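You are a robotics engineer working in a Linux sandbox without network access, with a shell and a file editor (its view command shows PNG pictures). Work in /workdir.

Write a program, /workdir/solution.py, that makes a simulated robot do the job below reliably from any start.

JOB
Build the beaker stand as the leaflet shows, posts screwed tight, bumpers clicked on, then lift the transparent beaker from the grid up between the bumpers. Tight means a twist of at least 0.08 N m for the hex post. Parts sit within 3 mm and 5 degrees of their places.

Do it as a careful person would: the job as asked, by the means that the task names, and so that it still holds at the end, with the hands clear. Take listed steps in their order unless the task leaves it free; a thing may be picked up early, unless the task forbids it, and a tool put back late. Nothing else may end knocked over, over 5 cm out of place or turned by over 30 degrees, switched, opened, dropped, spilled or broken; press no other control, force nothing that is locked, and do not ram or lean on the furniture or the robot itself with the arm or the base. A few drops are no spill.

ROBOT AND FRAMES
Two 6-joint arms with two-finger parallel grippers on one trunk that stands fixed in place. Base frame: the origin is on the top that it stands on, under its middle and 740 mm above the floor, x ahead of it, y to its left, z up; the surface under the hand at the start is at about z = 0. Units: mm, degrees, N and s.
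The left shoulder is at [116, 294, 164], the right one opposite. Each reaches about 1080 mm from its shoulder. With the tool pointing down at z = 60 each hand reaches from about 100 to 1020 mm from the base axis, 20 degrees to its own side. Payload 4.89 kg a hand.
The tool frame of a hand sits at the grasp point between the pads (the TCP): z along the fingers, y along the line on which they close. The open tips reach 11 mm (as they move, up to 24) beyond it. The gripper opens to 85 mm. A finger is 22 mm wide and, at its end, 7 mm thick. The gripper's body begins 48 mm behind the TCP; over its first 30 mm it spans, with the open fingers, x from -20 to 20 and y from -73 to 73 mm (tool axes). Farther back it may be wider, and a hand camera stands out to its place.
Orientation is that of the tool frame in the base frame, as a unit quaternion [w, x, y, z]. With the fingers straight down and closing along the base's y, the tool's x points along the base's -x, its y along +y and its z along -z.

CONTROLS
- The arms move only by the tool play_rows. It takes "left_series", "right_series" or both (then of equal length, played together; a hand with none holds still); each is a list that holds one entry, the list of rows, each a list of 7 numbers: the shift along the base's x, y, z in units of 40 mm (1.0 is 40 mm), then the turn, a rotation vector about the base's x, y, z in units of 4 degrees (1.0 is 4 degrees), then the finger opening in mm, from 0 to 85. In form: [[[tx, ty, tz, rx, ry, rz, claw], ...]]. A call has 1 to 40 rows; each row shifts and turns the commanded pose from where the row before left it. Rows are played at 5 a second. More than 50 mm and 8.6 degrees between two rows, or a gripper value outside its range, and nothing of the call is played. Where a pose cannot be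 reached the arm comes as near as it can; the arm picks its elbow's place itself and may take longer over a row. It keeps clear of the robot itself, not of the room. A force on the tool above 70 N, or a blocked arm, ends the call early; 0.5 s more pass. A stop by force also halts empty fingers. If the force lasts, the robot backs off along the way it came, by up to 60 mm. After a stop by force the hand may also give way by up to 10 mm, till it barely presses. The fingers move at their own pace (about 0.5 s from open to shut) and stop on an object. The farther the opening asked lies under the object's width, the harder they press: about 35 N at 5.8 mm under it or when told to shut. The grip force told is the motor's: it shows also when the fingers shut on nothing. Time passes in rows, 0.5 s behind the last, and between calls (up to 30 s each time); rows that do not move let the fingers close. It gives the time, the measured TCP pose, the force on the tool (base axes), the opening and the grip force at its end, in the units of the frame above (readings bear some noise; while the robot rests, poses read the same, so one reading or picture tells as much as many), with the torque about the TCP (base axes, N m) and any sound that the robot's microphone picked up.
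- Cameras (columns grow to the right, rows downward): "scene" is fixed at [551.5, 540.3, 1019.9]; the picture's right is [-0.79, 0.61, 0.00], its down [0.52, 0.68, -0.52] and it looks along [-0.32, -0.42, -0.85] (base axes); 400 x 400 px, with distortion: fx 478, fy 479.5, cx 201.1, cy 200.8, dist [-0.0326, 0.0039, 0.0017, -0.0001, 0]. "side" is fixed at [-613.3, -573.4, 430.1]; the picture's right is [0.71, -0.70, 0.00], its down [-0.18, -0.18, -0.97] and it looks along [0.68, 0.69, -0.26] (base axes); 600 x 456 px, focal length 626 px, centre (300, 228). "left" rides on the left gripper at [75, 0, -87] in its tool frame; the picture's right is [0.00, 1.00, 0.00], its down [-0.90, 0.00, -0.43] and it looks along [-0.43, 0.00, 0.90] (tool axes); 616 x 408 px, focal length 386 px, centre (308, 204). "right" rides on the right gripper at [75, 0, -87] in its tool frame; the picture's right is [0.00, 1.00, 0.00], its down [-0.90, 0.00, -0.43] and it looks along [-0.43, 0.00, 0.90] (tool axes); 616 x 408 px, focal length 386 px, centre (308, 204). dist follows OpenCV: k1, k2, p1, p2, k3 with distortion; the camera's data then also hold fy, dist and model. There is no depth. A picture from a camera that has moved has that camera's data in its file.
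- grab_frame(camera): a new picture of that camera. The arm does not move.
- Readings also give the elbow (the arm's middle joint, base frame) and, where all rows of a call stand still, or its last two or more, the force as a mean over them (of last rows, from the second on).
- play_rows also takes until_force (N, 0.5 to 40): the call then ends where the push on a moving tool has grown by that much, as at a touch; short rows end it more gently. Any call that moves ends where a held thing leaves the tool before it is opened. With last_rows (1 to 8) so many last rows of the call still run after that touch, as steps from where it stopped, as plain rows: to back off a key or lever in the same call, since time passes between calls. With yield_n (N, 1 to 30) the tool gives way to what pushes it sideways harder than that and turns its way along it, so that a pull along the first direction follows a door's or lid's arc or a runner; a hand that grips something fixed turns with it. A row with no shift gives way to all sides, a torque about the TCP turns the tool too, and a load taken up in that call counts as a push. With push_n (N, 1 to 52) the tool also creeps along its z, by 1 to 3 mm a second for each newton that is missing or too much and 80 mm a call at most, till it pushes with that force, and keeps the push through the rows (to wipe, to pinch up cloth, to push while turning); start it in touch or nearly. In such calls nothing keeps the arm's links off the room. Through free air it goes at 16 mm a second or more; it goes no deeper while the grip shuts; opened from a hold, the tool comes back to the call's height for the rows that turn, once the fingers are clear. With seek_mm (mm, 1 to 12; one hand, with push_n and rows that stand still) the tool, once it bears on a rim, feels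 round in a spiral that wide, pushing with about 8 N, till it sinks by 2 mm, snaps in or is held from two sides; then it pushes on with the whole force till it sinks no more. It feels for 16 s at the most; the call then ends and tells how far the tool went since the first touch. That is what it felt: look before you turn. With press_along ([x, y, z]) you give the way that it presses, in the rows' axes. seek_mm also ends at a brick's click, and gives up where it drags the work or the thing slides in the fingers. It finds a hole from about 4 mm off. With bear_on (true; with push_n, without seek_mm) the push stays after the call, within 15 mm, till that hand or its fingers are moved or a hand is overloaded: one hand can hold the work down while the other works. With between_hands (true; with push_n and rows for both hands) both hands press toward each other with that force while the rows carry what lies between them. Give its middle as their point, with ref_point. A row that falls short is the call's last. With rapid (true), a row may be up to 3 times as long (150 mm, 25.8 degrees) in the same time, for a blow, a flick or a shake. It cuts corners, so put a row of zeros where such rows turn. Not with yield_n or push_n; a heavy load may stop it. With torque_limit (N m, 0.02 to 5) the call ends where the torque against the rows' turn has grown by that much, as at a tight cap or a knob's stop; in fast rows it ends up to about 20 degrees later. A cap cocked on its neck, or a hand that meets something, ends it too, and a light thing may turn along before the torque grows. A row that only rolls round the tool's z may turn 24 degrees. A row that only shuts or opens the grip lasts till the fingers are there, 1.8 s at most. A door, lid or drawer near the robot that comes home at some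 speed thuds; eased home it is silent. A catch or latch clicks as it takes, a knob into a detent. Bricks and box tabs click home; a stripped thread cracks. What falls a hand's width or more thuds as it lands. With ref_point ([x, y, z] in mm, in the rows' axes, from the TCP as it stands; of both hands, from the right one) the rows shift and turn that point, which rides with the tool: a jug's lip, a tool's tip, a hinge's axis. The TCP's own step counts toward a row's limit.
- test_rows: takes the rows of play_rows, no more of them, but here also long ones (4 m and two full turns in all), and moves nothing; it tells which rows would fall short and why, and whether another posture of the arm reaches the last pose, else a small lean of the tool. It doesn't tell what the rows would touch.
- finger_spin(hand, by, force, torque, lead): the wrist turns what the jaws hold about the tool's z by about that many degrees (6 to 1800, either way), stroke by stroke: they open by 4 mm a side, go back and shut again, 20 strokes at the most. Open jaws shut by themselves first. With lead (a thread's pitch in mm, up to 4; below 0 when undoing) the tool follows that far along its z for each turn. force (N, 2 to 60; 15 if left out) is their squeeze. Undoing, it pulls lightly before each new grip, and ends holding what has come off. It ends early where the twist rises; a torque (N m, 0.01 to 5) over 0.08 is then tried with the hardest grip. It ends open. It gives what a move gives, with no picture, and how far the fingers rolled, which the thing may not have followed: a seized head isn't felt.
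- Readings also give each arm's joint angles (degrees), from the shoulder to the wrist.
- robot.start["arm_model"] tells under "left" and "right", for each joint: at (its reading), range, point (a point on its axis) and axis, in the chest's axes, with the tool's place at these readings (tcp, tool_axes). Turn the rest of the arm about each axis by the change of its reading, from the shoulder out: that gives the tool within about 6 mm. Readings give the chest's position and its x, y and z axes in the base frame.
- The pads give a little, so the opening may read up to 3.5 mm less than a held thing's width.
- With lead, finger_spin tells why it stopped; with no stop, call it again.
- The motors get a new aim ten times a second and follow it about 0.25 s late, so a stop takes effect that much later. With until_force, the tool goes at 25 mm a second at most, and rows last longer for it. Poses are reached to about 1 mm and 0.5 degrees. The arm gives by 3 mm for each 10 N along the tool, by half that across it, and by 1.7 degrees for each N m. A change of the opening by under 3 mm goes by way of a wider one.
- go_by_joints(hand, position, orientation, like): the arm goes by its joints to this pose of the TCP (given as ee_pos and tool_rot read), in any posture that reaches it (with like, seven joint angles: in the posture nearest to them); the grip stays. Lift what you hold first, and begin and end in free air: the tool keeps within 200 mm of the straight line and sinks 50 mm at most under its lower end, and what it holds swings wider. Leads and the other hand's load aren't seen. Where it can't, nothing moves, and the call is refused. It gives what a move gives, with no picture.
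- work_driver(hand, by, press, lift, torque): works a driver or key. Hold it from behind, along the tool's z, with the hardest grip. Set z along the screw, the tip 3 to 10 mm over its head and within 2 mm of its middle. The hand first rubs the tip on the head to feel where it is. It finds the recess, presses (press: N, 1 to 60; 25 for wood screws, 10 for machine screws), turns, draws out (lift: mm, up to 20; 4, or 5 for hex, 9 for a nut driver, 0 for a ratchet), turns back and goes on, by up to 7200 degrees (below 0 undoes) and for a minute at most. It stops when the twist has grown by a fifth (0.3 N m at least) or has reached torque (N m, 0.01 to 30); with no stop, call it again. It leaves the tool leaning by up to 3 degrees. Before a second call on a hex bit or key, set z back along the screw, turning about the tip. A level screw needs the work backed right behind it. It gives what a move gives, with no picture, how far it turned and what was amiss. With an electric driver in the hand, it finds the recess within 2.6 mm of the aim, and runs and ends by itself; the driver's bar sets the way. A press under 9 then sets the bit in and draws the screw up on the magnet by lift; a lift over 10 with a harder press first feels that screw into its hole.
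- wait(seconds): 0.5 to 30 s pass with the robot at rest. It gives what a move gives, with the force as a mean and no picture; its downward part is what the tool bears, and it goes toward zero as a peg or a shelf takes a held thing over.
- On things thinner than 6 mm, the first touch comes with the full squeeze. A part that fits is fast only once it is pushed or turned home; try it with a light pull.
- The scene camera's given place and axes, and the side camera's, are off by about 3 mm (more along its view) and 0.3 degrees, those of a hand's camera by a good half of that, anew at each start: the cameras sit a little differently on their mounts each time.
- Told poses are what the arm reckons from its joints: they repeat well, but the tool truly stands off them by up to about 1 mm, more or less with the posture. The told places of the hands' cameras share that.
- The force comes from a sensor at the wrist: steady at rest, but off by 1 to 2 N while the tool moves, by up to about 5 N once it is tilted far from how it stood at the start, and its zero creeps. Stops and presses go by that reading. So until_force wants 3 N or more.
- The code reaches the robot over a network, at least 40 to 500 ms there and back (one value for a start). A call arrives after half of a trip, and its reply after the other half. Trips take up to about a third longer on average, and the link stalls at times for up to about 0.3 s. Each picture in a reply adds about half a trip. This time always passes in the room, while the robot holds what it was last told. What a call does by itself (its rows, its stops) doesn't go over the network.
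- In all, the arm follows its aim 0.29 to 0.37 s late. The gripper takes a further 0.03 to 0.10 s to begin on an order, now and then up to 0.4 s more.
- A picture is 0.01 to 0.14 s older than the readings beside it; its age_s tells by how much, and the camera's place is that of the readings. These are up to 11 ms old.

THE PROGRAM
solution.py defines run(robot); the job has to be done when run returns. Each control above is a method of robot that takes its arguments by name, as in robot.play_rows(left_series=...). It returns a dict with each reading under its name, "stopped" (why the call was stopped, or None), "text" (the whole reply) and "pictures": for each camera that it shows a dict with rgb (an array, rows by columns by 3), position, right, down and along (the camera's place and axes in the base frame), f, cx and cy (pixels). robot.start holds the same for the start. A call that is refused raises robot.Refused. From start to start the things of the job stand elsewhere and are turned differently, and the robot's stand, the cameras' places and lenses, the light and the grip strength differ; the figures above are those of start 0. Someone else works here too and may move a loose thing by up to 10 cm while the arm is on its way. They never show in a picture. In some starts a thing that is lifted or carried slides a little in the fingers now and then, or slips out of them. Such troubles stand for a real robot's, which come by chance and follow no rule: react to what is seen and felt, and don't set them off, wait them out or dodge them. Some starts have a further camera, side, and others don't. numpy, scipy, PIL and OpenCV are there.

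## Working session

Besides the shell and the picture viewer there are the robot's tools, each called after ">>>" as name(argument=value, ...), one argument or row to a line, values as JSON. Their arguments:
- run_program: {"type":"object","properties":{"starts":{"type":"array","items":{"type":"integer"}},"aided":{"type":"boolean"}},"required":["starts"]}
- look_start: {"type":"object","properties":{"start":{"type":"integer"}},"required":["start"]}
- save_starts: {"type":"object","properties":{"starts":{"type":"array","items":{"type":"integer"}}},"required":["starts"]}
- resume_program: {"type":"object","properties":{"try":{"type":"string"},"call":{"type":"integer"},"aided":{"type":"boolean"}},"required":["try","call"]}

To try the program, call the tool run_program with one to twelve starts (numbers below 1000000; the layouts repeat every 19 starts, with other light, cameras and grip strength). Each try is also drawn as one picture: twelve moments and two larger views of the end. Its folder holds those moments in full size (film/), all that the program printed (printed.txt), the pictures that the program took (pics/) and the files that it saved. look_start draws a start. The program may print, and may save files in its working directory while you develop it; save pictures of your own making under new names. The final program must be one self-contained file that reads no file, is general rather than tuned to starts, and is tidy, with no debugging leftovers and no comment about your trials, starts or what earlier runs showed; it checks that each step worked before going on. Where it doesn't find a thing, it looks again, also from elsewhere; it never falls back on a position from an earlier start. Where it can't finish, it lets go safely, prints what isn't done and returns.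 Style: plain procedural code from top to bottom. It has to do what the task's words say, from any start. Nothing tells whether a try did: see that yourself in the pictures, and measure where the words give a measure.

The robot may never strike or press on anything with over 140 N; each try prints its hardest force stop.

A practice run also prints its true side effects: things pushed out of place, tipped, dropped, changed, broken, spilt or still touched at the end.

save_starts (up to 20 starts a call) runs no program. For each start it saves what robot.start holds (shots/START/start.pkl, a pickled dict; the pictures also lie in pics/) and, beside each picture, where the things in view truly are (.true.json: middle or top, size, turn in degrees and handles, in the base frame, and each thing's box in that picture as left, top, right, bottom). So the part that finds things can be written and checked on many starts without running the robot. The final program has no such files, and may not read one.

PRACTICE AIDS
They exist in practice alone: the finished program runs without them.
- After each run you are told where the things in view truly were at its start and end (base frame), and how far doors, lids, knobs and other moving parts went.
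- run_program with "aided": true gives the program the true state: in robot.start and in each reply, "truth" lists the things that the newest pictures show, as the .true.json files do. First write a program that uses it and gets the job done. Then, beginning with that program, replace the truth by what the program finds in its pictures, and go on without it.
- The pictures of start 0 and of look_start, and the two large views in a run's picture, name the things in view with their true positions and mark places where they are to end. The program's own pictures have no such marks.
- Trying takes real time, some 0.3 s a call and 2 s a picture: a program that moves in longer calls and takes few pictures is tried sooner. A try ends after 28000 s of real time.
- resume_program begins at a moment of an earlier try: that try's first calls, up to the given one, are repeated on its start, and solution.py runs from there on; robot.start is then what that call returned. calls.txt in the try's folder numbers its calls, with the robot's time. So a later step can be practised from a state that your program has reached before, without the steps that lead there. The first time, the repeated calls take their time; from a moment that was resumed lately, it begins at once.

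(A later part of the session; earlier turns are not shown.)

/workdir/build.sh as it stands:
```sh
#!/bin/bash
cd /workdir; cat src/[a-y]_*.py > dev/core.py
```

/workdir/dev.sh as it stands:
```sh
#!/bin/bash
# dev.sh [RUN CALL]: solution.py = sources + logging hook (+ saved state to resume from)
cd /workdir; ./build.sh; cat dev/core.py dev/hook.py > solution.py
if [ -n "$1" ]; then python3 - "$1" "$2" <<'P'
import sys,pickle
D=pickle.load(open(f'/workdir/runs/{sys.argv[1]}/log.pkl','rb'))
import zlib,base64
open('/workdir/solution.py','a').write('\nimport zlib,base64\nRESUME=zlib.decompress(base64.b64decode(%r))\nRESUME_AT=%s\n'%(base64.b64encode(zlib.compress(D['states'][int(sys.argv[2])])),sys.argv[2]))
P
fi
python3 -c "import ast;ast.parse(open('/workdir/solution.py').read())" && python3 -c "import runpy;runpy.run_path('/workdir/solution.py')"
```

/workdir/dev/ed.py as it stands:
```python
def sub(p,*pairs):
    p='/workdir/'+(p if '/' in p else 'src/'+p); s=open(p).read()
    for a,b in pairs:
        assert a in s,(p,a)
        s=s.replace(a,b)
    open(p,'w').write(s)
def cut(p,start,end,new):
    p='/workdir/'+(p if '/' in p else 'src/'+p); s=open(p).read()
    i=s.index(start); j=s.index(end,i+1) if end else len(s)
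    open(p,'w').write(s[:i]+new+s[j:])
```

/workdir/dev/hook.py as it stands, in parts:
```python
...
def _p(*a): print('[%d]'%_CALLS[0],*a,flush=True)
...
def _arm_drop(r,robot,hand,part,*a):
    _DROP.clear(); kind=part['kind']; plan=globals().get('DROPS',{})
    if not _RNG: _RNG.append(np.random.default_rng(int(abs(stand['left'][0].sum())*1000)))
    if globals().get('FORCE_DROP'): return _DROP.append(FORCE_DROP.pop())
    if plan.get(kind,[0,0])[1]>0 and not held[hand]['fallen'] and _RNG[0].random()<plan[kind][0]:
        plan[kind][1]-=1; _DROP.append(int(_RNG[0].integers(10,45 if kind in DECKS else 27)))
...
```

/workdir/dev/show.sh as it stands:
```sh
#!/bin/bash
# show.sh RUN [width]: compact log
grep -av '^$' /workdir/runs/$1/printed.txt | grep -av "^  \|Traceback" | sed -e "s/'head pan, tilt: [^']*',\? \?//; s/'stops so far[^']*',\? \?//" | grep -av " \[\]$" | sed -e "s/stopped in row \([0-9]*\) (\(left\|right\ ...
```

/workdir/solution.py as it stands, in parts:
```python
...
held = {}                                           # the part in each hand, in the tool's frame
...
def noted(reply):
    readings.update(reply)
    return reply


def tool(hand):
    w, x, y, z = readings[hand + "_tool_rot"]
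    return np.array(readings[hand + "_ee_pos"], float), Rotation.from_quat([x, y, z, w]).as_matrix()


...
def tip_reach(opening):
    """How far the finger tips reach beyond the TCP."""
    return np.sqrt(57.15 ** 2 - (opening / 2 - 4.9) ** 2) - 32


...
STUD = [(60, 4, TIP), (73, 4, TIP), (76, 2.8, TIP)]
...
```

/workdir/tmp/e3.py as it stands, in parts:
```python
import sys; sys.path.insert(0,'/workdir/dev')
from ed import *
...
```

>>> resume_program(
  try="027_start40",
  call=377,
  aided=true,
)

```text
start 40: the program crashed; ended at 1100 s after 90 calls; force stops 0; side effects: bs spacer0 is still touched; picture: runs/028_start40/film.png
truly, at the start (base frame, mm): brass spacer middle [121.0, 52.0, 35.0], turned 115.0 degrees; brass spacer middle [113.0, 93.0, 35.0], turned 34.0 degrees; brass spacer middle [140.0, -83.0, 35.0], turned -152.0 degrees; brass spacer middle [430.0, 23.0, 35.0], turned 0.0 degrees; plain deck middle [285.0, 377.0, 23.0], turned 114.0 degrees; pinned deck middle [392.0, -356.0, 20.0], turned -170.0 degrees; small transparent beaker middle [306.0, -175.0, 72.0], turned 34.0 degrees; hex post middle [236.0, 145.0, 44.0], turned -90.0 degrees; hex post middle [310.0, 182.0, 44.0], turned -88.0 degrees; hex post middle [346.0, 145.0, 44.0], turned -90.0 degrees; hex post middle [391.0, 131.0, 44.0], turned -77.0 degrees; guide bumper middle [167.0, 49.0, 11.0], turned -95.0 degrees; guide bumper middle [296.0, 93.0, 11.0], turned -89.0 degrees; guide bumper middle [190.0, -87.0, 11.0], turned 74.0 degrees; guide bumper middle [131.0, -173.0, 11.0], turned 5.0 degrees; leaflet middle [590.0, -25.0, 133.0], turned -91.0 degrees
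truly, at the end (base frame, mm): brass spacer middle [267.0, -52.0, 159.0], turned 160.0 degrees; brass spacer middle [113.0, 93.0, 35.0], turned 34.0 degrees; brass spacer middle [369.0, 51.0, 110.0], turned 103.0 degrees; brass spacer middle [369.0, -51.0, 110.0], turned 49.0 degrees; plain deck middle [318.0, 0.0, 82.0], turned 90.0 degrees; pinned deck middle [392.0, -356.0, 20.0], turned -170.0 degrees; small transparent beaker middle [306.0, -175.0, 72.0], turned 34.0 degrees; hex post middle [267.0, -51.0, 51.0], turned -90.0 degrees; hex post middle [267.0, 51.0, 51.0], turned -150.0 degrees; hex post middle [369.0, -51.0, 51.0], turned -90.0 degrees; hex post middle [369.0, 51.0, 51.0], turned -30.0 degrees; guide bumper middle [167.0, 49.0, 11.0], turned -95.0 degrees; guide bumper middle [437.0, 280.0, 11.0], turned 1.0 degrees; guide bumper middle [190.0, -87.0, 11.0], turned 74.0 degrees; guide bumper middle [131.0, -173.0, 11.0], turned 5.0 degrees; leaflet middle [590.0, -25.0, 133.0], turned -91.0 degrees
                                                                                                                                                                                                                                                                                                                                                                                                                                                                                                                     
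Traceback (most recent call last):
  File "solution.py", line 1879, in run
    _run(R)
    ~~~~^^^
  File "solution.py", line 1774, in run
    build(robot, kind)
    ~~~~~^^^^^^^^^^^^^
  File "solution.py", line 1877, in bd2
    if missing(k) or not first: first.clear(); bd(r,k)
                                               ~~^^^^^
  File "solution.py", line 1759, in build
    fit(robot, hand)
    ~~~^^^^^^^^^^^^^
  File "solution.py", line 1823, in w
    r=g(*a,**k)
  File "solution.py", line 1626, in fit
    clicked = seat(robot, hand, place)
  File "solution.py", line 1823, in w
    r=g(*a,**k)
  File "solution.py", line 1577, in seat
    if hover_over(robot, hand, goals, peg + SLIDE) is None:
       ~~~~~~~~~~^^^^^^^^^^^^^^^^^^^^^^^^^^^^^^^^^
  File "solution.py", line 1823, in w
    r=g(*a,**k)
  File "solution.py", line 1524, in hover_over
    move(robot, hand, [raised(joined(hold["goal"], inverse(held[hand]["frame"])), height)], step=8, degrees=3)
    ~~~~^^^^^^^^^^^^^^^^^^^^^^^^^^^^^^^^^^^^^^^^^^^^^^^^^^^^^^^^^^^^^^^^^^^^^^^^^^^^^^^^^^^^^^^^^^^^^^^^^^^^^^
  File "solution.py", line 242, in move
    reply = play(robot, hand, rows_through(hand, poses, step, degrees), **options)
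  File "solution.py", line 226, in play
    reply = noted(robot.play_rows(**{hand + "_series": [rows[first:first + 40]]}, **options))
                  ~~~~~~~~~~~~~~~^^^^^^^^^^^^^^^^^^^^^^^^^^^^^^^^^^^^^^^^^^^^^^^^^^^^^^^^^^^
  File "solution.py", line 1796, in f
    if _CALLS[0]>globals().get('RESUME_AT',0)+globals().get('CAP',1400) or time.process_time()>700 or _FAILS[0]>7: raise RuntimeError('dev cap')
                                                                                                                   ^^^^^^^^^^^^^^^^^^^^^^^^^^^^^
RuntimeError: dev cap
```

```bash
cd /workdir; dev/show.sh 028_start40 220 | head -24
```

```text
[378] FETCH t926 spacer [429.2  23.7  33.7] t0 y0 s0.47
[392] stock cpu6 spacer [429.2  23.4  33.4] t0 y0 s0.49
[396]   resighted grasp spacer [429.4  23.3  33.4] t0 y-3 s0.49 moved [ 0.2 -0.1 -0. ]
[398]   hold left [429.   23.2  37.6] lean [-0.3  0.3] yaw -0 spacer [-0.5  0.  38.7] ax [0.006, -0.0, -1.0] w18.0
[399] INJECTED DROP spacer row 5
[399]   seat [ 50.8 -50.8]
[404]   inhand spacer [368.5 -50.5 132.4] t0 y45 s0.00 slid [-0.1  0.  25. ] truth-c [-0.5 -0.5  0.6] yaw 50.0 tilt 0
[406]    ['lower'] l [368.8, -51.1, 138.7] F [0.0, 0.7, 0.2] o 18.0 ['r32 touch']
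[406]   seated left [368.8 -51.1 138.7] lean [-0.1  0.5] yaw 44 off [ 0.4  0.1 -0. ] False nudge [ 0.1 -0.6  0. ]
[408] FETCH t981 spacer [139.3 -81.7  33.7] t0 y0 s0.50
[422] stock cpu12 bumper [190.3 -86.1  10.5] t0 y0 s0.57; bumper [ 131.3 -172.8   10.9] t0 y0 s0.56; spacer [139.8 -82.3  34.8] t0 y0 s0.48
[426]   resighted grasp spacer [140.  -82.3  34.8] t0 y1 s0.51 moved [ 0.2 -0.   0. ]
[428]   hold right [139.4 -82.3  39.4] lean [0.  0.2] yaw 60 spacer [-0.2 -0.  39.1] ax [0.001, -0.0, -1.0] w17.5
[429]   seat [50.8 50.8]
[434]   inhand spacer [369.5  51.  157.3] t0 y-105 s0.00 slid [-0.  0.  1.] truth-c [-0.5  1.   0.7] yaw 103.0 tilt 0
[436]    ['lower'] r [368.7, 50.9, 125.0] F [1.1, -0.2, -0.8] o 17.5 ['r21 touch']
[437]   inhand spacer [368.8  50.7 119.4] t0 y-105 s0.00 slid [ 0.  0. -0.] truth-c [-0.8  0.3  0.6] yaw 104.0 tilt 0
[438]   seated right [368.3  50.7 117.8] lean [-0.2 -0.2] yaw -44 off [-0.3 -0.7  2.1] False nudge [-0.1 -0.   0. ]
[440] FETCH t1043 spacer [120.9  53.7  34.1] t0 y0 s0.46
[454] stock cpu17 bumper [166.5  49.8   9.2] t0 y0 s0.54; spacer [112.7  93.4  33. ] t0 y0 s0.46; spacer [120.4  53.3  33.6] t0 y0 s0.46
[459]   resighted grasp spacer [120.7  53.3  33.6] t0 y0 s0.44 moved [0.3 0.  0. ]
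[461]   hold left [121.1  52.4  38.4] lean [ 0.2 -0. ] yaw -90 spacer [ 0.7 -0.  39.3] ax [0.003, -0.0, -1.0] w18.0
[462]   seat [-50.8 -50.8]
[467]   inhand spacer [266.7 -51.7 157.4] t0 y45 s0.00 slid [ 0. -0.  0.] truth-c [ 0.3 -0.3  0.6] yaw 160.0 tilt 0
```

```bash
cd /workdir && tail -2 runs/027_start40/solution.py | cut -c1-250; cat > tmp/e4.py <<'E'
import sys; sys.path.insert(0,'/workdir/dev')
from ed import *
sub('dev/hook.py',('''    if globals().get('FORCE_DROP')''','''    studs=globals().get('STUDS',{})
    if studs.get(kind,[0,0])[1]>0 and not held[hand]['fallen'] and held[hand]['place'] is None and 'hand_over' not in _STACK and _RNG[0].random()<studs[kind][0]:
        studs[kind][1]-=1; o,R=held[hand]['frame']; up=60+tip_reach(8)+1.5-o[2]
        d=(-tool(hand)[1]@R[:,2])*-1*up/40/4
        _p('INJECTED STUD',kind,up)
        robot.play_rows(**{hand+'_series':[[[0,0,0,0,0,0,34.0]]*3+[[*d.tolist(),0,0,0,34.0]]*4+[[0,0,0,0,0,0,34.0]]*3+[[0.0]*7]*5]})
        noted(robot.play_rows(**{hand+'_series':[[[0.0]*7]]}))
        return
    if globals().get('FORCE_DROP')'''))
E
python tmp/e4.py; ./dev.sh && cat >> solution.py <<'E'
DROPS={"hex post":[0.2,1],"spacer":[0.3,1],"bumper":[0.3,1],"plain deck":[0.2,1],"pinned deck":[0.2,1]}
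STUDS={"hex post":[0.2,1],"spacer":[0.25,1]}
E
grep -n "d=(-tool" solution.py
```

```text
        print(' '*1700)
DROPS={"hex post":[0.3,1],"spacer":[0.35,1],"bumper":[0.45,1],"plain deck":[0.25,1],"pinned deck":[0.25,1]}
1862:        d=(-tool(hand)[1]@R[:,2])*-1*up/40/4
```

>>> run_program(
  starts=[47,57,59,41,42,31,33,36],
  aided=true,
)

```text
start 47: the program ran to its end; ended at 2030 s after 1052 calls; force stops 0; side effects: none; picture: runs/029_start47/film.png
truly, at the start (base frame, mm): brass spacer middle [454.0, 185.0, 35.0], turned 140.0 degrees; brass spacer middle [58.0, -67.0, 35.0], turned -78.0 degrees; brass spacer middle [404.0, -26.0, 35.0], turned 103.0 degrees; brass spacer middle [411.0, 96.0, 35.0], turned 172.0 degrees; plain deck middle [199.0, 212.0, 24.0], turned -17.0 degrees; pinned deck middle [343.0, -453.0, 20.0], turned 89.0 degrees; small transparent beaker middle [253.0, -273.0, 72.0], turned 35.0 degrees; hex post middle [186.0, 45.0, 44.0], turned -90.0 degrees; hex post middle [235.0, 75.0, 44.0], turned 107.0 degrees; hex post middle [296.0, 45.0, 44.0], turned -90.0 degrees; hex post middle [366.0, 89.0, 44.0], turned 48.0 degrees; guide bumper middle [160.0, -43.0, 11.0], turned -99.0 degrees; guide bumper middle [135.0, -110.0, 11.0], turned 171.0 degrees; guide bumper middle [154.0, -185.0, 11.0], turned -102.0 degrees; guide bumper middle [99.0, -220.0, 11.0], turned -90.0 degrees; leaflet middle [550.0, -91.0, 133.0], turned -94.0 degrees
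truly, at the end (base frame, mm): brass spacer middle [217.0, -49.0, 110.0], turned -103.0 degrees; brass spacer middle [319.0, -151.0, 110.0], turned 144.0 degrees; brass spacer middle [217.0, -151.0, 110.0], turned 102.0 degrees; brass spacer middle [319.0, -49.0, 110.0], turned -164.0 degrees; plain deck middle [268.0, -100.0, 82.0], turned -91.0 degrees; pinned deck middle [268.0, -100.0, 145.0], turned -90.0 degrees; small transparent beaker middle [255.0, -112.0, 180.0], turned 46.0 degrees; hex post middle [319.0, -49.0, 51.0], turned 90.0 degrees; hex post middle [217.0, -151.0, 51.0], turned 89.0 degrees; hex post middle [319.0, -151.0, 51.0], turned -90.0 degrees; hex post middle [217.0, -49.0, 51.0], turned -30.0 degrees; guide bumper middle [268.0, -142.0, 151.0], turned -71.0 degrees; guide bumper middle [311.0, -100.0, 151.0], turned 140.0 degrees; guide bumper middle [268.0, -57.0, 151.0], turned -27.0 degrees; guide bumper middle [226.0, -100.0, 151.0], turned -165.0 degrees; tape measure middle [588.0, -520.0, 33.0], turned -65.0 degrees
: the arm would meet the robot's body; short by 24.0 mm and 0.0 degrees; no clear posture reaches the last
[1025]   resighted grasp beaker [ 266.9 -264.7   92.1] t0 y34 s0.22 moved [-1.8 -1.   0. ]
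[1027]   hold right [ 213.4 -300.9   86. ] lean [-4.   5.7] yaw 34 beaker [-71.7   0.3  45.5] ax [0.122, -0.003, -0.993] w17.8
[1028]   seat [0. 0.]
[1034]    ['lower'] r [222.2, -146.7, 194.1] F [0.7, 0.9, 0.8] o 17.8 ['stopped in row 40 (right hand): the force on the tool changed by as mu']
[1034]   seated right [ 222.2 -146.7  194.1] lean [-5.   4.6] yaw 45 off [ 0.4 -0.2  1.7] False nudge [0.  0.3 0. ]
[1036]   verify
[1050]   resighted verify beaker [267.9 -98.3 199.1] t0 y46 s0.29 moved [0.3 1.9 1. ]
The stand is built and the beaker stands on it.
cpu 204 pictures 176 calls 1052 rss 1086

start 57: the program ran to its end; ended at 1755 s after 827 calls; force stops 0; side effects: none; picture: runs/029_start57/film.png
truly, at the start (base frame, mm): brass spacer middle [337.0, 234.0, 41.0], turned -5.0 degrees; brass spacer middle [157.0, 58.0, 35.0], turned -178.0 degrees; brass spacer middle [381.0, 83.0, 35.0], turned -76.0 degrees; brass spacer middle [62.0, 190.0, 35.0], turned -82.0 degrees; plain deck middle [261.0, 432.0, 22.0], turned -170.0 degrees; pinned deck middle [274.0, -330.0, 22.0], turned -129.0 degrees; small transparent beaker middle [253.0, -123.0, 72.0], turned 35.0 degrees; hex post middle [185.0, 195.0, 44.0], turned -90.0 degrees; hex post middle [240.0, 195.0, 44.0], turned -90.0 degrees; hex post middle [279.0, 187.0, 44.0], turned 70.0 degrees; hex post middle [350.0, 195.0, 44.0], turned -90.0 degrees; guide bumper middle [108.0, 135.0, 11.0], turned -40.0 degrees; guide bumper middle [161.0, 104.0, 11.0], turned -154.0 degrees; guide bumper middle [119.0, 25.0, 11.0], turned -117.0 degrees; guide bumper middle [119.0, -77.0, 11.0], turned 86.0 degrees; parts bin middle [548.0, 510.0, 63.0], turned -86.0 degrees
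truly, at the end (base frame, mm): brass spacer middle [319.0, 101.0, 110.0], turned -34.0 degrees; brass spacer middle [217.0, 101.0, 110.0], turned 154.0 degrees; brass spacer middle [319.0, -1.0, 110.0], turned 150.0 degrees; brass spacer middle [218.0, -1.0, 110.0], turned 128.0 degrees; plain deck middle [268.0, 50.0, 82.0], turned 90.0 degrees; pinned deck middle [269.0, 50.0, 145.0], turned -90.0 degrees; small transparent beaker middle [255.0, 37.0, 180.0], turned 45.0 degrees; hex post middle [217.0, -1.0, 51.0], turned -90.0 degrees; hex post middle [319.0, -1.0, 51.0], turned -150.0 degrees; hex post middle [319.0, 101.0, 51.0], turned 30.0 degrees; hex post middle [217.0, 101.0, 51.0], turned -89.0 degrees; guide bumper middle [269.0, 93.0, 151.0], turned -24.0 degrees; guide bumper middle [226.0, 50.0, 151.0], turned -125.0 degrees; guide bumper middle [311.0, 50.0, 151.0], turned -128.0 degrees; guide bumper middle [269.0, 8.0, 151.0], turned 71.0 degrees; parts bin middle [548.0, 510.0, 63.0], turned -86.0 degrees
82] FETCH t1667 beaker [ 267.3 -112.1   90.7] t0 y35 s0.30
[796] stock cpu205 beaker [ 267.2 -112.2   92.1] t0 y35 s0.27
[800]   resighted grasp beaker [ 267.5 -112.3   92.1] t0 y35 s0.24 moved [ 0.3 -0.   0. ]
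[802]   hold right [ 213.8 -149.8   87.1] lean [-0.3  0. ] yaw 35 beaker [-65.6   0.3  54.8] ax [0.003, -0.003, -1.0] w17.2
[803]   seat [0. 0.]
[809]    ['lower'] r [221.1, 3.3, 195.2] F [-1.2, -0.1, 0.2] o 17.2 ['stopped in row 40 (right hand): the force on the tool changed by as mu']
[809]   seated right [221.1   3.3 195.2] lean [-0.1 -0.1] yaw 45 off [ 0.  -0.3  1.5] False nudge [0.4 0.2 0. ]
[811]   verify
[825]   resighted verify beaker [268.   49.9 198.8] t0 y45 s0.30 moved [0.5 0.4 0.6]
The stand is built and the beaker stands on it.
cpu 209 pictures 152 calls 827 rss 1111

start 59: the program ran to its end; ended at 1756 s after 861 calls; force stops 0; side effects: none; picture: runs/029_start59/film.png
truly, at the start (base frame, mm): brass spacer middle [121.0, 52.0, 35.0], turned 115.0 degrees; brass spacer middle [113.0, 93.0, 35.0], turned 34.0 degrees; brass spacer middle [140.0, -83.0, 35.0], turned -152.0 degrees; brass spacer middle [430.0, 23.0, 35.0], turned 0.0 degrees; plain deck middle [285.0, 377.0, 23.0], turned 114.0 degrees; pinned deck middle [392.0, -356.0, 20.0], turned -170.0 degrees; small transparent beaker middle [306.0, -175.0, 72.0], turned 34.0 degrees; hex post middle [236.0, 145.0, 44.0], turned -90.0 degrees; hex post middle [310.0, 182.0, 44.0], turned -88.0 degrees; hex post middle [346.0, 145.0, 44.0], turned -90.0 degrees; hex post middle [391.0, 131.0, 44.0], turned -77.0 degrees; guide bumper middle [167.0, 49.0, 11.0], turned -95.0 degrees; guide bumper middle [296.0, 93.0, 11.0], turned -89.0 degrees; guide bumper middle [190.0, -87.0, 11.0], turned 74.0 degrees; guide bumper middle [131.0, -173.0, 11.0], turned 5.0 degrees; tape measure middle [638.0, -420.0, 33.0], turned -65.0 degrees
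truly, at the end (base frame, mm): brass spacer middle [369.0, 51.0, 110.0], turned 159.0 degrees; brass spacer middle [267.0, -51.0, 110.0], turned -150.0 degrees; brass spacer middle [369.0, -51.0, 110.0], turned -108.0 degrees; brass spacer middle [267.0, 51.0, 110.0], turned 45.0 degrees; plain deck middle [319.0, 0.0, 82.0], turned 90.0 degrees; pinned deck middle [318.0, 0.0, 145.0], turned -90.0 degrees; small transparent beaker middle [305.0, -14.0, 180.0], turned 46.0 degrees; hex post middle [267.0, -51.0, 51.0], turned -90.0 degrees; hex post middle [267.0, 51.0, 51.0], turned -151.0 degrees; hex post middle [369.0, -51.0, 51.0], turned -88.0 degrees; hex post middle [369.0, 51.0, 51.0], turned -90.0 degrees; guide bumper middle [318.0, 43.0, 151.0], turned -98.0 degrees; guide bumper middle [275.0, 0.0, 151.0], turned -29.0 degrees; guide bumper middle [360.0, 0.0, 151.0], turned 30.0 degrees; guide bumper middle [318.0, -42.0, 151.0], turned 9.0 degrees; parts bin middle [598.0, 460.0, 63.0], turned -86.0 degrees
]
[816] FETCH t1674 beaker [ 319.5 -164.5   91.5] t0 y35 s0.31
[830] stock cpu164 beaker [ 319.9 -164.5   91.7] t0 y34 s0.28
[834]   resighted grasp beaker [ 320.4 -164.3   91.7] t0 y34 s0.19 moved [0.5 0.2 0. ]
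[836]   hold right [ 266.3 -201.7   86.2] lean [0.3 0.1] yaw 34 beaker [-65.4   0.4  54.6] ax [-0.002, 0.006, -1.0] w17.2
[837]   seat [0. 0.]
[843]    ['lower'] r [271.7, -48.2, 194.4] F [0.7, 0.0, -2.0] o 17.2 ['stopped in row 40 (right hand): the force on the tool changed by as mu']
[843]   seated right [271.7 -48.2 194.4] lean [ 0.5 -0. ] yaw 45 off [ 0.3 -0.1  1.3] False nudge [0. 0. 0.]
[845]   verify
[859]   resighted verify beaker [319.   -1.1 198.9] t0 y46 s0.29 moved [-0.7 -0.2  0.6]
The stand is built and the beaker stands on it.
cpu 165 pictures 160 calls 861 rss 1109

start 41: the program ran to its end; ended at 2018 s after 915 calls; force stops 0; side effects: none; picture: runs/029_start41/film.png
truly, at the start (base frame, mm): brass spacer middle [499.0, 215.0, 35.0], turned -9.0 degrees; brass spacer middle [423.0, -37.0, 35.0], turned -122.0 degrees; brass spacer middle [428.0, -87.0, 35.0], turned -129.0 degrees; brass spacer middle [437.0, 319.0, 35.0], turned -103.0 degrees; plain deck middle [271.0, 282.0, 25.0], turned 146.0 degrees; pinned deck middle [345.0, -436.0, 20.0], turned -90.0 degrees; small transparent beaker middle [303.0, -223.0, 72.0], turned 35.0 degrees; hex post middle [235.0, 95.0, 44.0], turned -90.0 degrees; hex post middle [296.0, 82.0, 44.0], turned -103.0 degrees; hex post middle [345.0, 95.0, 44.0], turned -90.0 degrees; hex post middle [385.0, 96.0, 44.0], turned -82.0 degrees; guide bumper middle [226.0, 21.0, 11.0], turned -14.0 degrees; guide bumper middle [164.0, -72.0, 11.0], turned 85.0 degrees; guide bumper middle [141.0, -113.0, 11.0], turned -53.0 degrees; guide bumper middle [197.0, -158.0, 11.0], turned 52.0 degrees; parts bin middle [598.0, 410.0, 63.0], turned -86.0 degrees
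truly, at the end (base frame, mm): brass spacer middle [368.0, 1.0, 110.0], turned 103.0 degrees; brass spacer middle [267.0, -101.0, 110.0], turned -77.0 degrees; brass spacer middle [369.0, -101.0, 110.0], turned -84.0 degrees; brass spacer middle [267.0, 1.0, 110.0], turned -119.0 degrees; plain deck middle [318.0, -51.0, 82.0], turned 90.0 degrees; pinned deck middle [318.0, -50.0, 145.0], turned 90.0 degrees; small transparent beaker middle [305.0, -63.0, 180.0], turned 46.0 degrees; hex post middle [267.0, -101.0, 51.0], turned -89.0 degrees; hex post middle [369.0, -101.0, 51.0], turned -89.0 degrees; hex post middle [369.0, 1.0, 51.0], turned -148.0 degrees; hex post middle [267.0, 1.0, 51.0], turned -90.0 degrees; guide bumper middle [318.0, -92.0, 151.0], turned -59.0 degrees; guide bumper middle [360.0, -50.0, 151.0], turned 40.0 degrees; guide bumper middle [275.0, -50.0, 151.0], turned -83.0 degrees; guide bumper middle [318.0, -7.0, 151.0], turned 105.0 degrees; parts bin middle [598.0, 410.0, 63.0], turned -86.0 degrees
] FETCH t1926 beaker [ 317.9 -211.2   91.4] t0 y35 s0.32
[884] stock cpu219 beaker [ 317.9 -211.6   91.5] t0 y35 s0.29
[888]   resighted grasp beaker [ 318.6 -211.7   91.5] t0 y35 s0.20 moved [ 0.7 -0.2  0. ]
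[890]   hold right [ 264.8 -249.4   86.3] lean [ 0.3 -0.2] yaw 35 beaker [-65.2   0.6  55.1] ax [-0.005, 0.003, -1.0] w17.3
[891]   seat [0. 0.]
[897]    ['lower'] r [272.5, -96.6, 194.1] F [-0.1, 0.9, -0.7] o 17.3 ['stopped in row 40 (right hand): the force on the tool changed by as mu']
[897]   seated right [272.5 -96.6 194.1] lean [ 0.6 -0.4] yaw 45 off [ 0.6 -0.3  1. ] False nudge [0. 0. 0.]
[899]   verify
[913]   resighted verify beaker [317.8 -48.9 198.6] t0 y46 s0.32 moved [-0.   0.4  0.2]
The stand is built and the beaker stands on it.
cpu 220 pictures 172 calls 915 rss 1112

start 42: the program ran to its end; ended at 1896 s after 773 calls; force stops 0; side effects: none; picture: runs/029_start42/film.png
truly, at the start (base frame, mm): brass spacer middle [217.0, 151.0, 35.0], turned 129.0 degrees; brass spacer middle [541.0, 378.0, 35.0], turned 70.0 degrees; brass spacer middle [535.0, 128.0, 35.0], turned 139.0 degrees; brass spacer middle [501.0, 20.0, 35.0], turned -58.0 degrees; plain deck middle [326.0, 507.0, 20.0], turned -128.0 degrees; pinned deck middle [405.0, -289.0, 20.0], turned -96.0 degrees; small transparent beaker middle [360.0, -70.0, 72.0], turned 34.0 degrees; hex post middle [267.0, 233.0, 44.0], turned -5.0 degrees; hex post middle [341.0, 245.0, 44.0], turned -90.0 degrees; hex post middle [396.0, 245.0, 44.0], turned -90.0 degrees; hex post middle [451.0, 245.0, 44.0], turned -90.0 degrees; guide bumper middle [176.0, 167.0, 11.0], turned -98.0 degrees; guide bumper middle [275.0, 50.0, 11.0], turned -68.0 degrees; guide bumper middle [236.0, 31.0, 11.0], turned -120.0 degrees; guide bumper middle [180.0, 37.0, 11.0], turned -120.0 degrees; parts bin middle [648.0, 560.0, 63.0], turned -86.0 degrees
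truly, at the end (base frame, mm): brass spacer middle [419.0, 151.0, 110.0], turned 114.0 degrees; brass spacer middle [317.0, 151.0, 110.0], turned 102.0 degrees; brass spacer middle [317.0, 49.0, 110.0], turned 139.0 degrees; brass spacer middle [419.0, 49.0, 110.0], turned -30.0 degrees; plain deck middle [369.0, 99.0, 82.0], turned 90.0 degrees; pinned deck middle [369.0, 100.0, 145.0], turned -90.0 degrees; small transparent beaker middle [355.0, 87.0, 180.0], turned 45.0 degrees; hex post middle [317.0, 151.0, 51.0], turned 30.0 degrees; hex post middle [419.0, 49.0, 51.0], turned -150.0 degrees; hex post middle [419.0, 151.0, 51.0], turned -89.0 degrees; hex post middle [317.0, 49.0, 51.0], turned -150.0 degrees; guide bumper middle [369.0, 142.0, 151.0], turned -83.0 degrees; guide bumper middle [369.0, 57.0, 151.0], turned -127.0 degrees; guide bumper middle [411.0, 100.0, 151.0], turned -120.0 degrees; guide bumper middle [326.0, 100.0, 151.0], turned -92.0 degrees; kitchen roll middle [698.0, -670.0, 115.0], turned -90.0 degrees
1 -0.1 -0.6]
[728] FETCH t1794 beaker [375.6 -58.2  91.5] t0 y34 s0.30
[742] stock cpu132 beaker [375.5 -58.7  92.7] t0 y34 s0.28
[746]   resighted grasp beaker [375.3 -59.6  92.7] t0 y34 s0.22 moved [-0.2 -0.9  0. ]
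[748]   hold right [320.7 -95.7  87.6] lean [-0.2 -0.1] yaw 34 beaker [-65.8  -0.1  54.8] ax [0.001, -0.004, -1.0] w17.2
[749]   seat [0. 0.]
[755]    ['lower'] r [321.5, 53.3, 195.4] F [-0.4, 0.8, 0.0] o 17.2 ['stopped in row 40 (right hand): the force on the tool changed by as mu']
[755]   seated right [321.5  53.3 195.4] lean [ 0.  -0.1] yaw 45 off [-0.3 -0.8  1.5] False nudge [0. 0. 0.]
[757]   verify
[771]   resighted verify beaker [367.7 100.6 198.6] t0 y45 s0.27 moved [0.1 0.  0.6]
The stand is built and the beaker stands on it.
cpu 133 pictures 144 calls 773 rss 1109

start 31: the program ran to its end; ended at 1848 s after 904 calls; force stops 0; side effects: none; picture: runs/029_start31/film.png
truly, at the start (base frame, mm): brass spacer middle [315.0, 200.0, 41.0], turned 35.0 degrees; brass spacer middle [248.0, 43.0, 35.0], turned -167.0 degrees; brass spacer middle [511.0, 222.0, 35.0], turned -141.0 degrees; brass spacer middle [564.0, 205.0, 35.0], turned -130.0 degrees; plain deck middle [287.0, 350.0, 22.0], turned -22.0 degrees; pinned deck middle [318.0, -404.0, 19.0], turned 72.0 degrees; small transparent beaker middle [353.0, -173.0, 72.0], turned 35.0 degrees; hex post middle [286.0, 145.0, 44.0], turned -90.0 degrees; hex post middle [341.0, 145.0, 44.0], turned -90.0 degrees; hex post middle [396.0, 145.0, 44.0], turned -90.0 degrees; hex post middle [451.0, 145.0, 44.0], turned -90.0 degrees; guide bumper middle [129.0, 15.0, 11.0], turned -50.0 degrees; guide bumper middle [173.0, -12.0, 11.0], turned -78.0 degrees; guide bumper middle [276.0, 2.0, 11.0], turned -19.0 degrees; guide bumper middle [211.0, -138.0, 11.0], turned 53.0 degrees; leaflet middle [652.0, -77.0, 133.0], turned -95.0 degrees
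truly, at the end (base frame, mm): brass spacer middle [419.0, -51.0, 110.0], turned 96.0 degrees; brass spacer middle [317.0, 51.0, 110.0], turned -172.0 degrees; brass spacer middle [419.0, 51.0, 110.0], turned -171.0 degrees; brass spacer middle [317.0, -51.0, 110.0], turned -160.0 degrees; plain deck middle [368.0, 1.0, 82.0], turned -90.0 degrees; pinned deck middle [368.0, 0.0, 145.0], turned -90.0 degrees; small transparent beaker middle [355.0, -13.0, 180.0], turned 46.0 degrees; hex post middle [419.0, 51.0, 51.0], turned -30.0 degrees; hex post middle [317.0, 51.0, 51.0], turned 150.0 degrees; hex post middle [419.0, -51.0, 51.0], turned -150.0 degrees; hex post middle [317.0, -51.0, 51.0], turned -150.0 degrees; guide bumper middle [325.0, 0.0, 151.0], turned -20.0 degrees; guide bumper middle [410.0, 0.0, 151.0], turned -124.0 degrees; guide bumper middle [368.0, -42.0, 151.0], turned -78.0 degrees; guide bumper middle [368.0, 43.0, 151.0], turned 54.0 degrees; parts bin middle [648.0, 460.0, 63.0], turned -86.0 degrees

[859] FETCH t1761 beaker [ 368.1 -162.5   92.9] t0 y35 s0.25
[873] stock cpu176 beaker [ 367.8 -162.6   92.4] t0 y35 s0.29
[877]   resighted grasp beaker [ 368.4 -162.8   92.4] t0 y35 s0.25 moved [ 0.6 -0.2  0. ]
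[879]   hold right [ 314.9 -200.    87.6] lean [0.  0.3] yaw 35 beaker [-65.2  -0.3  55. ] ax [0.003, 0.003, -1.0] w17.2
[880]   seat [0. 0.]
[886]    ['lower'] r [321.9, -46.7, 195.9] F [0.2, 1.1, 1.1] o 17.2 ['stopped in row 40 (right hand): the force on the tool changed by as mu']
[886]   seated right [321.9 -46.7 195.9] lean [-0.   0.4] yaw 45 off [-0.3 -0.3  1.2] False nudge [0. 0. 0.]
[888]   verify
[902]   resighted verify beaker [368.3  -0.6 199.4] t0 y46 s0.31 moved [-0.5  0.2  0.6]
The stand is built and the beaker stands on it.
cpu 177 pictures 173 calls 904 rss 1110

start 33: the program ran to its end; ended at 1572 s after 782 calls; force stops 0; side effects: none; picture: runs/029_start33/film.png
truly, at the start (base frame, mm): brass spacer middle [363.0, 186.0, 41.0], turned -168.0 degrees; brass spacer middle [224.0, 231.0, 35.0], turned -118.0 degrees; brass spacer middle [460.0, 43.0, 35.0], turned 127.0 degrees; brass spacer middle [522.0, 67.0, 35.0], turned 139.0 degrees; plain deck middle [251.0, 344.0, 18.0], turned -80.0 degrees; pinned deck middle [342.0, -367.0, 23.0], turned 4.0 degrees; small transparent beaker middle [353.0, -173.0, 72.0], turned 35.0 degrees; hex post middle [286.0, 145.0, 44.0], turned -90.0 degrees; hex post middle [341.0, 145.0, 44.0], turned -90.0 degrees; hex post middle [396.0, 145.0, 44.0], turned -90.0 degrees; hex post middle [451.0, 145.0, 44.0], turned -90.0 degrees; guide bumper middle [262.0, 15.0, 11.0], turned -73.0 degrees; guide bumper middle [187.0, -43.0, 11.0], turned -56.0 degrees; guide bumper middle [206.0, -125.0, 11.0], turned 93.0 degrees; guide bumper middle [197.0, -83.0, 11.0], turned -109.0 degrees; parts bin middle [648.0, 460.0, 63.0], turned -86.0 degrees
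truly, at the end (base frame, mm): brass spacer middle [419.0, 51.0, 110.0], turned 162.0 degrees; brass spacer middle [317.0, -51.0, 110.0], turned -148.0 degrees; brass spacer middle [419.0, -51.0, 110.0], turned 81.0 degrees; brass spacer middle [318.0, 51.0, 110.0], turned 34.0 degrees; plain deck middle [368.0, 0.0, 82.0], turned -90.0 degrees; pinned deck middle [368.0, 0.0, 145.0], turned 90.0 degrees; small transparent beaker middle [354.0, -13.0, 180.0], turned 46.0 degrees; hex post middle [317.0, 51.0, 51.0], turned -149.0 degrees; hex post middle [419.0, 51.0, 51.0], turned -86.0 degrees; hex post middle [419.0, -51.0, 51.0], turned -90.0 degrees; hex post middle [317.0, -51.0, 51.0], turned -151.0 degrees; guide bumper middle [411.0, 0.0, 151.0], turned -103.0 degrees; guide bumper middle [368.0, 43.0, 151.0], turned -81.0 degrees; guide bumper middle [326.0, 0.0, 151.0], turned 63.0 degrees; guide bumper middle [369.0, -42.0, 151.0], turned -154.0 degrees; parts bin middle [648.0, 460.0, 63.0], turned -86.0 degrees
737] FETCH t1491 beaker [ 367.2 -162.    90.5] t0 y35 s0.33
[751] stock cpu158 beaker [ 367.9 -162.6   92.1] t0 y35 s0.30
[755]   resighted grasp beaker [ 367.9 -162.6   92.1] t0 y35 s0.28 moved [-0. -0.  0.]
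[757]   hold right [ 314.6 -199.9   86.6] lean [ 0.  -0.1] yaw 35 beaker [-65.   -0.2  54.6] ax [-0.002, -0.001, -1.0] w17.2
[758]   seat [0. 0.]
[764]    ['lower'] r [321.6, -46.7, 194.9] F [0.3, -0.2, 0.8] o 17.2 ['stopped in row 40 (right hand): the force on the tool changed by as mu']
[764]   seated right [321.6 -46.7 194.9] lean [ 0.2 -0.2] yaw 46 off [-0.8  0.4  1.7] False nudge [0. 0. 0.]
[766]   verify
[780]   resighted verify beaker [366.7  -0.  198.3] t0 y45 s0.30 moved [-0.7  0.3  0.1]
The stand is built and the beaker stands on it.
cpu 158 pictures 144 calls 782 rss 1111

start 36: the program ran to its end; ended at 1846 s after 960 calls; force stops 0; side effects: none; picture: runs/029_start36/film.png
truly, at the start (base frame, mm): brass spacer middle [323.0, 181.0, 41.0], turned 163.0 degrees; brass spacer middle [478.0, -27.0, 35.0], turned 161.0 degrees; brass spacer middle [193.0, 249.0, 35.0], turned 113.0 degrees; brass spacer middle [152.0, 28.0, 35.0], turned -146.0 degrees; plain deck middle [390.0, 405.0, 20.0], turned -139.0 degrees; pinned deck middle [353.0, -403.0, 19.0], turned -9.0 degrees; small transparent beaker middle [356.0, -171.0, 72.0], turned 37.0 degrees; hex post middle [285.0, 145.0, 44.0], turned -90.0 degrees; hex post middle [340.0, 145.0, 44.0], turned -90.0 degrees; hex post middle [395.0, 145.0, 44.0], turned -90.0 degrees; hex post middle [450.0, 145.0, 44.0], turned -90.0 degrees; guide bumper middle [255.0, 60.0, 11.0], turned -18.0 degrees; guide bumper middle [238.0, -26.0, 11.0], turned -78.0 degrees; guide bumper middle [239.0, -175.0, 11.0], turned 13.0 degrees; guide bumper middle [246.0, -74.0, 11.0], turned -84.0 degrees; leaflet middle [664.0, -37.0, 133.0], turned -87.0 degrees
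truly, at the end (base frame, mm): brass spacer middle [419.0, 51.0, 110.0], turned 133.0 degrees; brass spacer middle [419.0, -51.0, 110.0], turned 24.0 degrees; brass spacer middle [317.0, 51.0, 110.0], turned -7.0 degrees; brass spacer middle [317.0, -51.0, 110.0], turned -126.0 degrees; plain deck middle [369.0, -1.0, 82.0], turned 90.0 degrees; pinned deck middle [369.0, 0.0, 145.0], turned 90.0 degrees; small transparent beaker middle [354.0, -14.0, 180.0], turned 44.0 degrees; hex post middle [317.0, 51.0, 51.0], turned 150.0 degrees; hex post middle [419.0, -51.0, 51.0], turned -90.0 degrees; hex post middle [317.0, -51.0, 51.0], turned -154.0 degrees; hex post middle [419.0, 51.0, 51.0], turned -150.0 degrees; guide bumper middle [411.0, 0.0, 151.0], turned -18.0 degrees; guide bumper middle [369.0, 43.0, 151.0], turned -93.0 degrees; guide bumper middle [369.0, -42.0, 151.0], turned 14.0 degrees; guide bumper middle [326.0, 0.0, 151.0], turned -112.0 degrees; parts bin middle [648.0, 460.0, 63.0], turned -86.0 degrees
5] FETCH t1763 beaker [ 369.8 -158.1   91.5] t0 y38 s0.31
[929] stock cpu207 beaker [ 370.3 -158.7   91.8] t0 y37 s0.28
[933]   resighted grasp beaker [ 371.5 -158.    91.8] t0 y37 s0.26 moved [1.2 0.6 0. ]
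[935]   hold right [ 318.7 -197.9   86.4] lean [0.1 0.1] yaw 37 beaker [-65.6  -0.4  54.6] ax [0.001, 0.003, -1.0] w17.2
[936]   seat [0. 0.]
[942]    ['lower'] r [321.1, -45.8, 194.9] F [-0.6, -0.5, -0.1] o 17.2 ['stopped in row 40 (right hand): the force on the tool changed by as mu']
[942]   seated right [321.1 -45.8 194.9] lean [0.1 0.4] yaw 45 off [-0.1 -0.5  1.4] False nudge [ 0.2 -0.5  0. ]
[944]   verify
[958]   resighted verify beaker [366.5  -1.1 198.4] t0 y44 s0.33 moved [-0.2 -1.2  0.3]
The stand is built and the beaker stands on it.
cpu 208 pictures 174 calls 960 rss 1110
```

```bash
cd /workdir; for s in 47 57 59 41 42 31 33 36; do echo "== $s"; grep -a "Trying\|While\|INJECTED\|leant\|blocked\|crack\|press_home$" runs/029_start$s/printed.txt | cut -c1-170; done
```

```text
== 47
[168] INJECTED DROP hex post row 1
Trying again: the hex post slipped out of the fingers
[396] INJECTED STUD spacer 47.23608267204737
Trying again: the spacer has slid to the finger tips
[433] INJECTED DROP spacer row 7
Trying again: the spacer slipped out of the fingers
Trying again: the spacer slipped out of the fingers
Trying again: the spacer slipped out of the fingers
[789]    ['views_around'] r [120.3, -232.4, 202.0] F [0.6, 0.8, -0.4] o 84.7 ['stopped in row 20 (right hand): the arm was blocked (arm near the robo']
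Trying again: the right hand stopped short: stopped in row 20 (right hand): the arm was blocked (arm near the robot's body); the commanded pose is now the measured one
Trying again: the right hand stopped short: it is held back
== 57
[166] INJECTED STUD hex post 47.408415632565884
Trying again: the hex post has slid to the finger tips
[233] INJECTED DROP hex post row 1
Trying again: the hex post slipped out of the fingers
[411] INJECTED DROP spacer row 8
Trying again: the spacer slipped out of the fingers
== 59
[343] INJECTED STUD spacer 47.37293628023533
Trying again: the spacer has slid to the finger tips
[380] INJECTED DROP spacer row 9
Trying again: the spacer slipped out of the fingers
Trying again: the spacer slipped out of the fingers
[629] INJECTED DROP pinned deck row 24
Trying again: the pinned deck slipped out of the fingers
== 41
[201] INJECTED DROP hex post row 5
Trying again: the hex post has slid to the finger tips
While making room: the hex post slipped out of the fingers
[255] INJECTED STUD hex post 47.72063447541684
Trying again: the hex post has slid to the finger tips
[400] INJECTED STUD spacer 46.687093835695194
Trying again: the spacer has slid to the finger tips
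[467] INJECTED DROP spacer row 11
Trying again: the spacer slipped out of the fingers
[758] INJECTED DROP bumper row 5
Trying again: the bumper slipped out of the fingers
[792]   press_home
== 42
[436] INJECTED DROP spacer row 6
Trying again: the spacer has slid to the finger tips
[510] INJECTED DROP pinned deck row 11
Trying again: the pinned deck slipped out of the fingers
[615] INJECTED DROP bumper row 4
Trying again: the bumper slipped out of the fingers
== 31
[166] INJECTED STUD hex post 46.57802801835264
Trying again: the hex post has slid to the finger tips
[376] INJECTED STUD spacer 47.47127025367353
Trying again: the spacer has slid to the finger tips
[495] INJECTED DROP spacer row 11
Trying again: the spacer slipped out of the fingers
== 33
[138] INJECTED STUD hex post 45.45812413351413
Trying again: the hex post has slid to the finger tips
Trying again: the fingers did not shut on the plain deck
[419] INJECTED STUD spacer 47.27655396086998
Trying again: the spacer has slid to the finger tips
[625] INJECTED DROP bumper row 1
Trying again: the bumper slipped out of the fingers
[659]   press_home
== 36
Trying again: the hex post is not fast
[260] INJECTED DROP hex post row 11
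Trying again: the hex post slipped out of the fingers
[730] INJECTED DROP bumper row 6
Trying again: the bumper slipped out of the fingers
```

```bash
cd /workdir && cat runs/029_start*/printed.txt | grep -a "^\[[0-9]*\]    \[" | sed -e "s/.*o [-0-9.]* \[//" | tr ',' '\n' | sed -e 's/[-0-9.]\+/N/g' | sort | uniq -c | sort -rn | head -30; grep -a -c "test:" runs/029_start*/printed.txt
```

```text
     79 'stopped in row N (left hand): the force on the tool changed by as muc']
     64 'fingers rolled: N'
     35  'strokes: N'
     32 'heard: snap'
     32  'stopped: the twist at the wrist rose to the torque asked for']
     29  'strokes: N']
     28 'stopped in row N (right hand): the force on the tool changed by as mu']
     17  'stopped in row N (right hand): the force on the tool changed by as mu']
     15  'stopped in row N (left hand): the force on the tool changed by as muc']
      9 'heard: thud']
      3 'the left tool went since the first touch: [N
      3 'stopped in row N (left hand): the held thing left the tool; the comman']
      3  or is held from']
      3  and hold nothing']
      3  N]'
      3  N
      3  'stopped: the jaws are shut
      3  'stopped in row N (left hand): it sank and bears again
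      1 'stopped in row N (right hand): the arm was blocked (arm near the robo']
      1 'stopped in row N (left hand): the force on the tool changed by as much']
      1 'right hand out of reach
      1 'heard: thud'
      1 'heard: thud
      1  thud']
      1  approached as far as the arm can: row N (row']
      1  'stopped in row N (left hand): the held thing left the tool; the comma']
runs/029_start31/printed.txt:1
runs/029_start33/printed.txt:8
runs/029_start36/printed.txt:46
runs/029_start41/printed.txt:1
runs/029_start42/printed.txt:0
runs/029_start47/printed.txt:112
runs/029_start57/printed.txt:10
runs/029_start59/printed.txt:0
```

```bash
cd /workdir && dev/show.sh 029_start36 230 | grep -av "test" | grep -a -B22 -A22 "is not fast" | cut -c1-230
```

```text
[58] stand [('left', array([366.6,   0.1,  12.1]), np.float64(0.21)), ('right', array([367.3,   1.5,  12.7]), np.float64(0.1))]
[58] SURVEY ()
[120] stock cpu17 pinned deck [ 352.6 -400.8   13.3] t8 y81 s0.42; plain deck [389.1 403.9  14.5] t6 y-49 s0.35
[120] stock cpu57 beaker [ 370.8 -158.8   93.3] t0 y37 s0.31; pinned deck [ 352.6 -400.8   13.3] t8 y81 s0.42; plain deck [389.1 403.9  14.5] t6 y-49 s0.35; bumper [ 239.1 -173.4   13. ] t0 y0 s0.51; bumper [245.4 -73.   11.9] t0 
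[120] FETCH t124 hex post [284.5 144.6  43.6] t0 y21 s0.27
[132] stock cpu67 bumper [254.   59.8   9.8] t0 y0 s0.61; spacer [321.9 180.9  39.8] t0 y0 s0.39; hex post [339.4 145.2  43.6] t0 y31 s0.39; hex post [394.6 145.5  42.9] t0 y31 s0.38; hex post [284.5 145.2  43.4] t0 y30 s0.35
[136]   resighted grasp hex post [284.7 144.9  43.4] t0 y31 s0.35 moved [ 0.2 -0.3  0. ]
[138]   hold left [285.1 144.5  44. ] lean [ 0.1 -0.1] yaw 0 hex post [ 0.6  0.  38.6] ax [-0.002, 0.0, -1.0] w19.2
[139]   seat [ 50.8 -50.8]
[144]   inhand hex post [417.7 -50.7  96.5] t0 y-30 s0.00 slid [ 0.  0. -0.] truth-c [  2.3  -3.3 -15.5] yaw -150.0 tilt 8
[146]    ['lower'] l [417.7, -51.1, 78.6] F [-0.1, -0.9, 0.2] o 18.8 ['r9 touch']
[147]   inhand hex post [417.4 -50.6  78. ] t0 y-30 s0.00 slid [ 0.  0. -0.] truth-c [  2.6  -3.4 -15. ] yaw -150.0 tilt 9
[149]    ['seat'] l [417.8, -51.5, 70.3] F [-0.3, -0.4, 0.2] o 18.8 ['the left tool went since the first touch: [-0.3, -0.4, -8.5]', 'r3 it sank and bears again, or is held from']
[155]   inhand hex post [418.1 -50.9  66. ] t0 y-30 s0.00 slid [ 0.1 -0.  31. ] truth-c [ 2.9 -3.1 16. ] yaw -150.0 tilt 8
[157]    ['lower'] l [417.9, -50.8, 78.7] F [-0.2, -0.5, -0.1] o 18.8 ['r34 touch']
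[157]   seated left [417.9 -50.8  78.7] lean [-0.2 -0.1] yaw -60 off [ 0.1  0.1 -3. ] False nudge [0. 0. 0.]
[160]    ['screw_tight'] l [417.8, -50.3, 68.6] F [-0.4, -0.6, -0.5] o 0.0 ['fingers rolled: 0.0', 'strokes: 0', 'stopped: the jaws are shut, and hold nothing']
[161]    ['screw_tight'] l [417.8, -50.3, 68.6] F [-0.6, -0.7, -0.2] o 0.0 ['fingers rolled: 0.0', 'strokes: 0', 'stopped: the jaws are shut, and hold nothing']
[162]    ['screw_tight'] l [417.8, -50.3, 68.6] F [-0.2, -0.5, -0.1] o 0.0 ['fingers rolled: 0.0', 'strokes: 0', 'stopped: the jaws are shut, and hold nothing']
Trying again: the hex post is not fast
[162]   recover
[163] FETCH t231 hex post [417.6 -50.5  50.1] t0 y-30 s0.50
[177] stock cpu76 beaker [ 370.8 -158.8   93.3] t0 y37 s0.31; hex post [472.8 -54.9  15. ] t99 y40 s0.48; spacer [478.4 -24.6  34.7] t0 y0 s0.32
[189] stock cpu80 hex post [473.  -55.1  15. ] t99 y41 s0.49; spacer [478.6 -24.6  34.8] t0 y0 s0.35; hex post [ 370.5 -127.7   15. ] t101 y-85 s0.21
[193]   resighted grasp hex post [473.  -55.2  15. ] t99 y42 s0.44 moved [ 0.  -0.1  0. ]
[195]   hold right [480.8 -62.2  32.1] lean [ 3. 15.] yaw -63 hex post [44.8  0.  19. ] ax [-1.0, 0.0, -0.004] w19.2
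[196]   put_aside
[201]   resighted check_hold hex post [ 502.  -262.7   50.4] t89 y89 s0.24 moved [ 1.3  1.4 -0.2]
[201]   resighted check_hold hex post [ 503.1 -262.6   49. ] t88 y88 s0.24 moved [ 1.1  1.4 -1.3]
[201]   resighted check_hold hex post [ 501.  -262.5   53. ] t90 y90 s0.21 moved [ 1.7  1.5 -1.8]
[201]   resighted check_hold hex post [ 499.5 -262.7   51.7] t94 y94 s0.15 moved [ 0.3  1.3 -0.3]
[201]   resighted check_hold hex post [ 501.6 -262.1   57.8] t83 y83 s0.25 moved [ 0.5  2.  -0. ]
[201]   resighted check_hold hex post [ 503.1 -262.6   49. ] t88 y88 s0.25 moved [1.2 1.4 1.4]
[201]   inhand hex post [ 503.1 -262.6   49. ] t88 y88 s0.00 slid [-2.5  1.4  3. ] truth-c [-1.1 -2.4  1. ] yaw 90.0 tilt 89
[203]    ['lower'] r [505.0, -265.3, 30.6] F [0.1, -0.2, 0.1] o 19.2 ['r21 touch']
[205] FETCH t311 hex post [339.4 145.2  43.6] t0 y31 s0.39
[219] stock cpu93 bumper [253.9  59.6  10. ] t0 y0 s0.59; spacer [322.1 180.6  39.2] t0 y0 s0.39; hex post [449.7 145.3  43.1] t0 y31 s0.38; hex post [394.4 145.1  43.4] t0 y31 s0.36; hex post [339.5 145.1  43.7] t0 y30 s0.34
[223]   resighted grasp hex post [339.3 145.   43.7] t0 y32 s0.42 moved [-0.2 -0.1  0. ]
[225]   hold left [338.3 147.4  60.5] lean [-10.3  -6.4] yaw -60 hex post [ 8.9 -0.  54.1] ax [-0.21, -0.0, -0.978] w18.8
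[226]   seat [ 50.8 -50.8]
[231]   inhand hex post [418.  -49.9  97.8] t0 y30 s0.00 slid [-0.  0.  0.] truth-c [ 1.  -0.1  0.2] yaw -90.0 tilt 0
[233]    ['lower'] l [416.2, -47.9, 70.5] F [-1.4, 0.5, -0.8] o 18.8 ['r25 touch']
```

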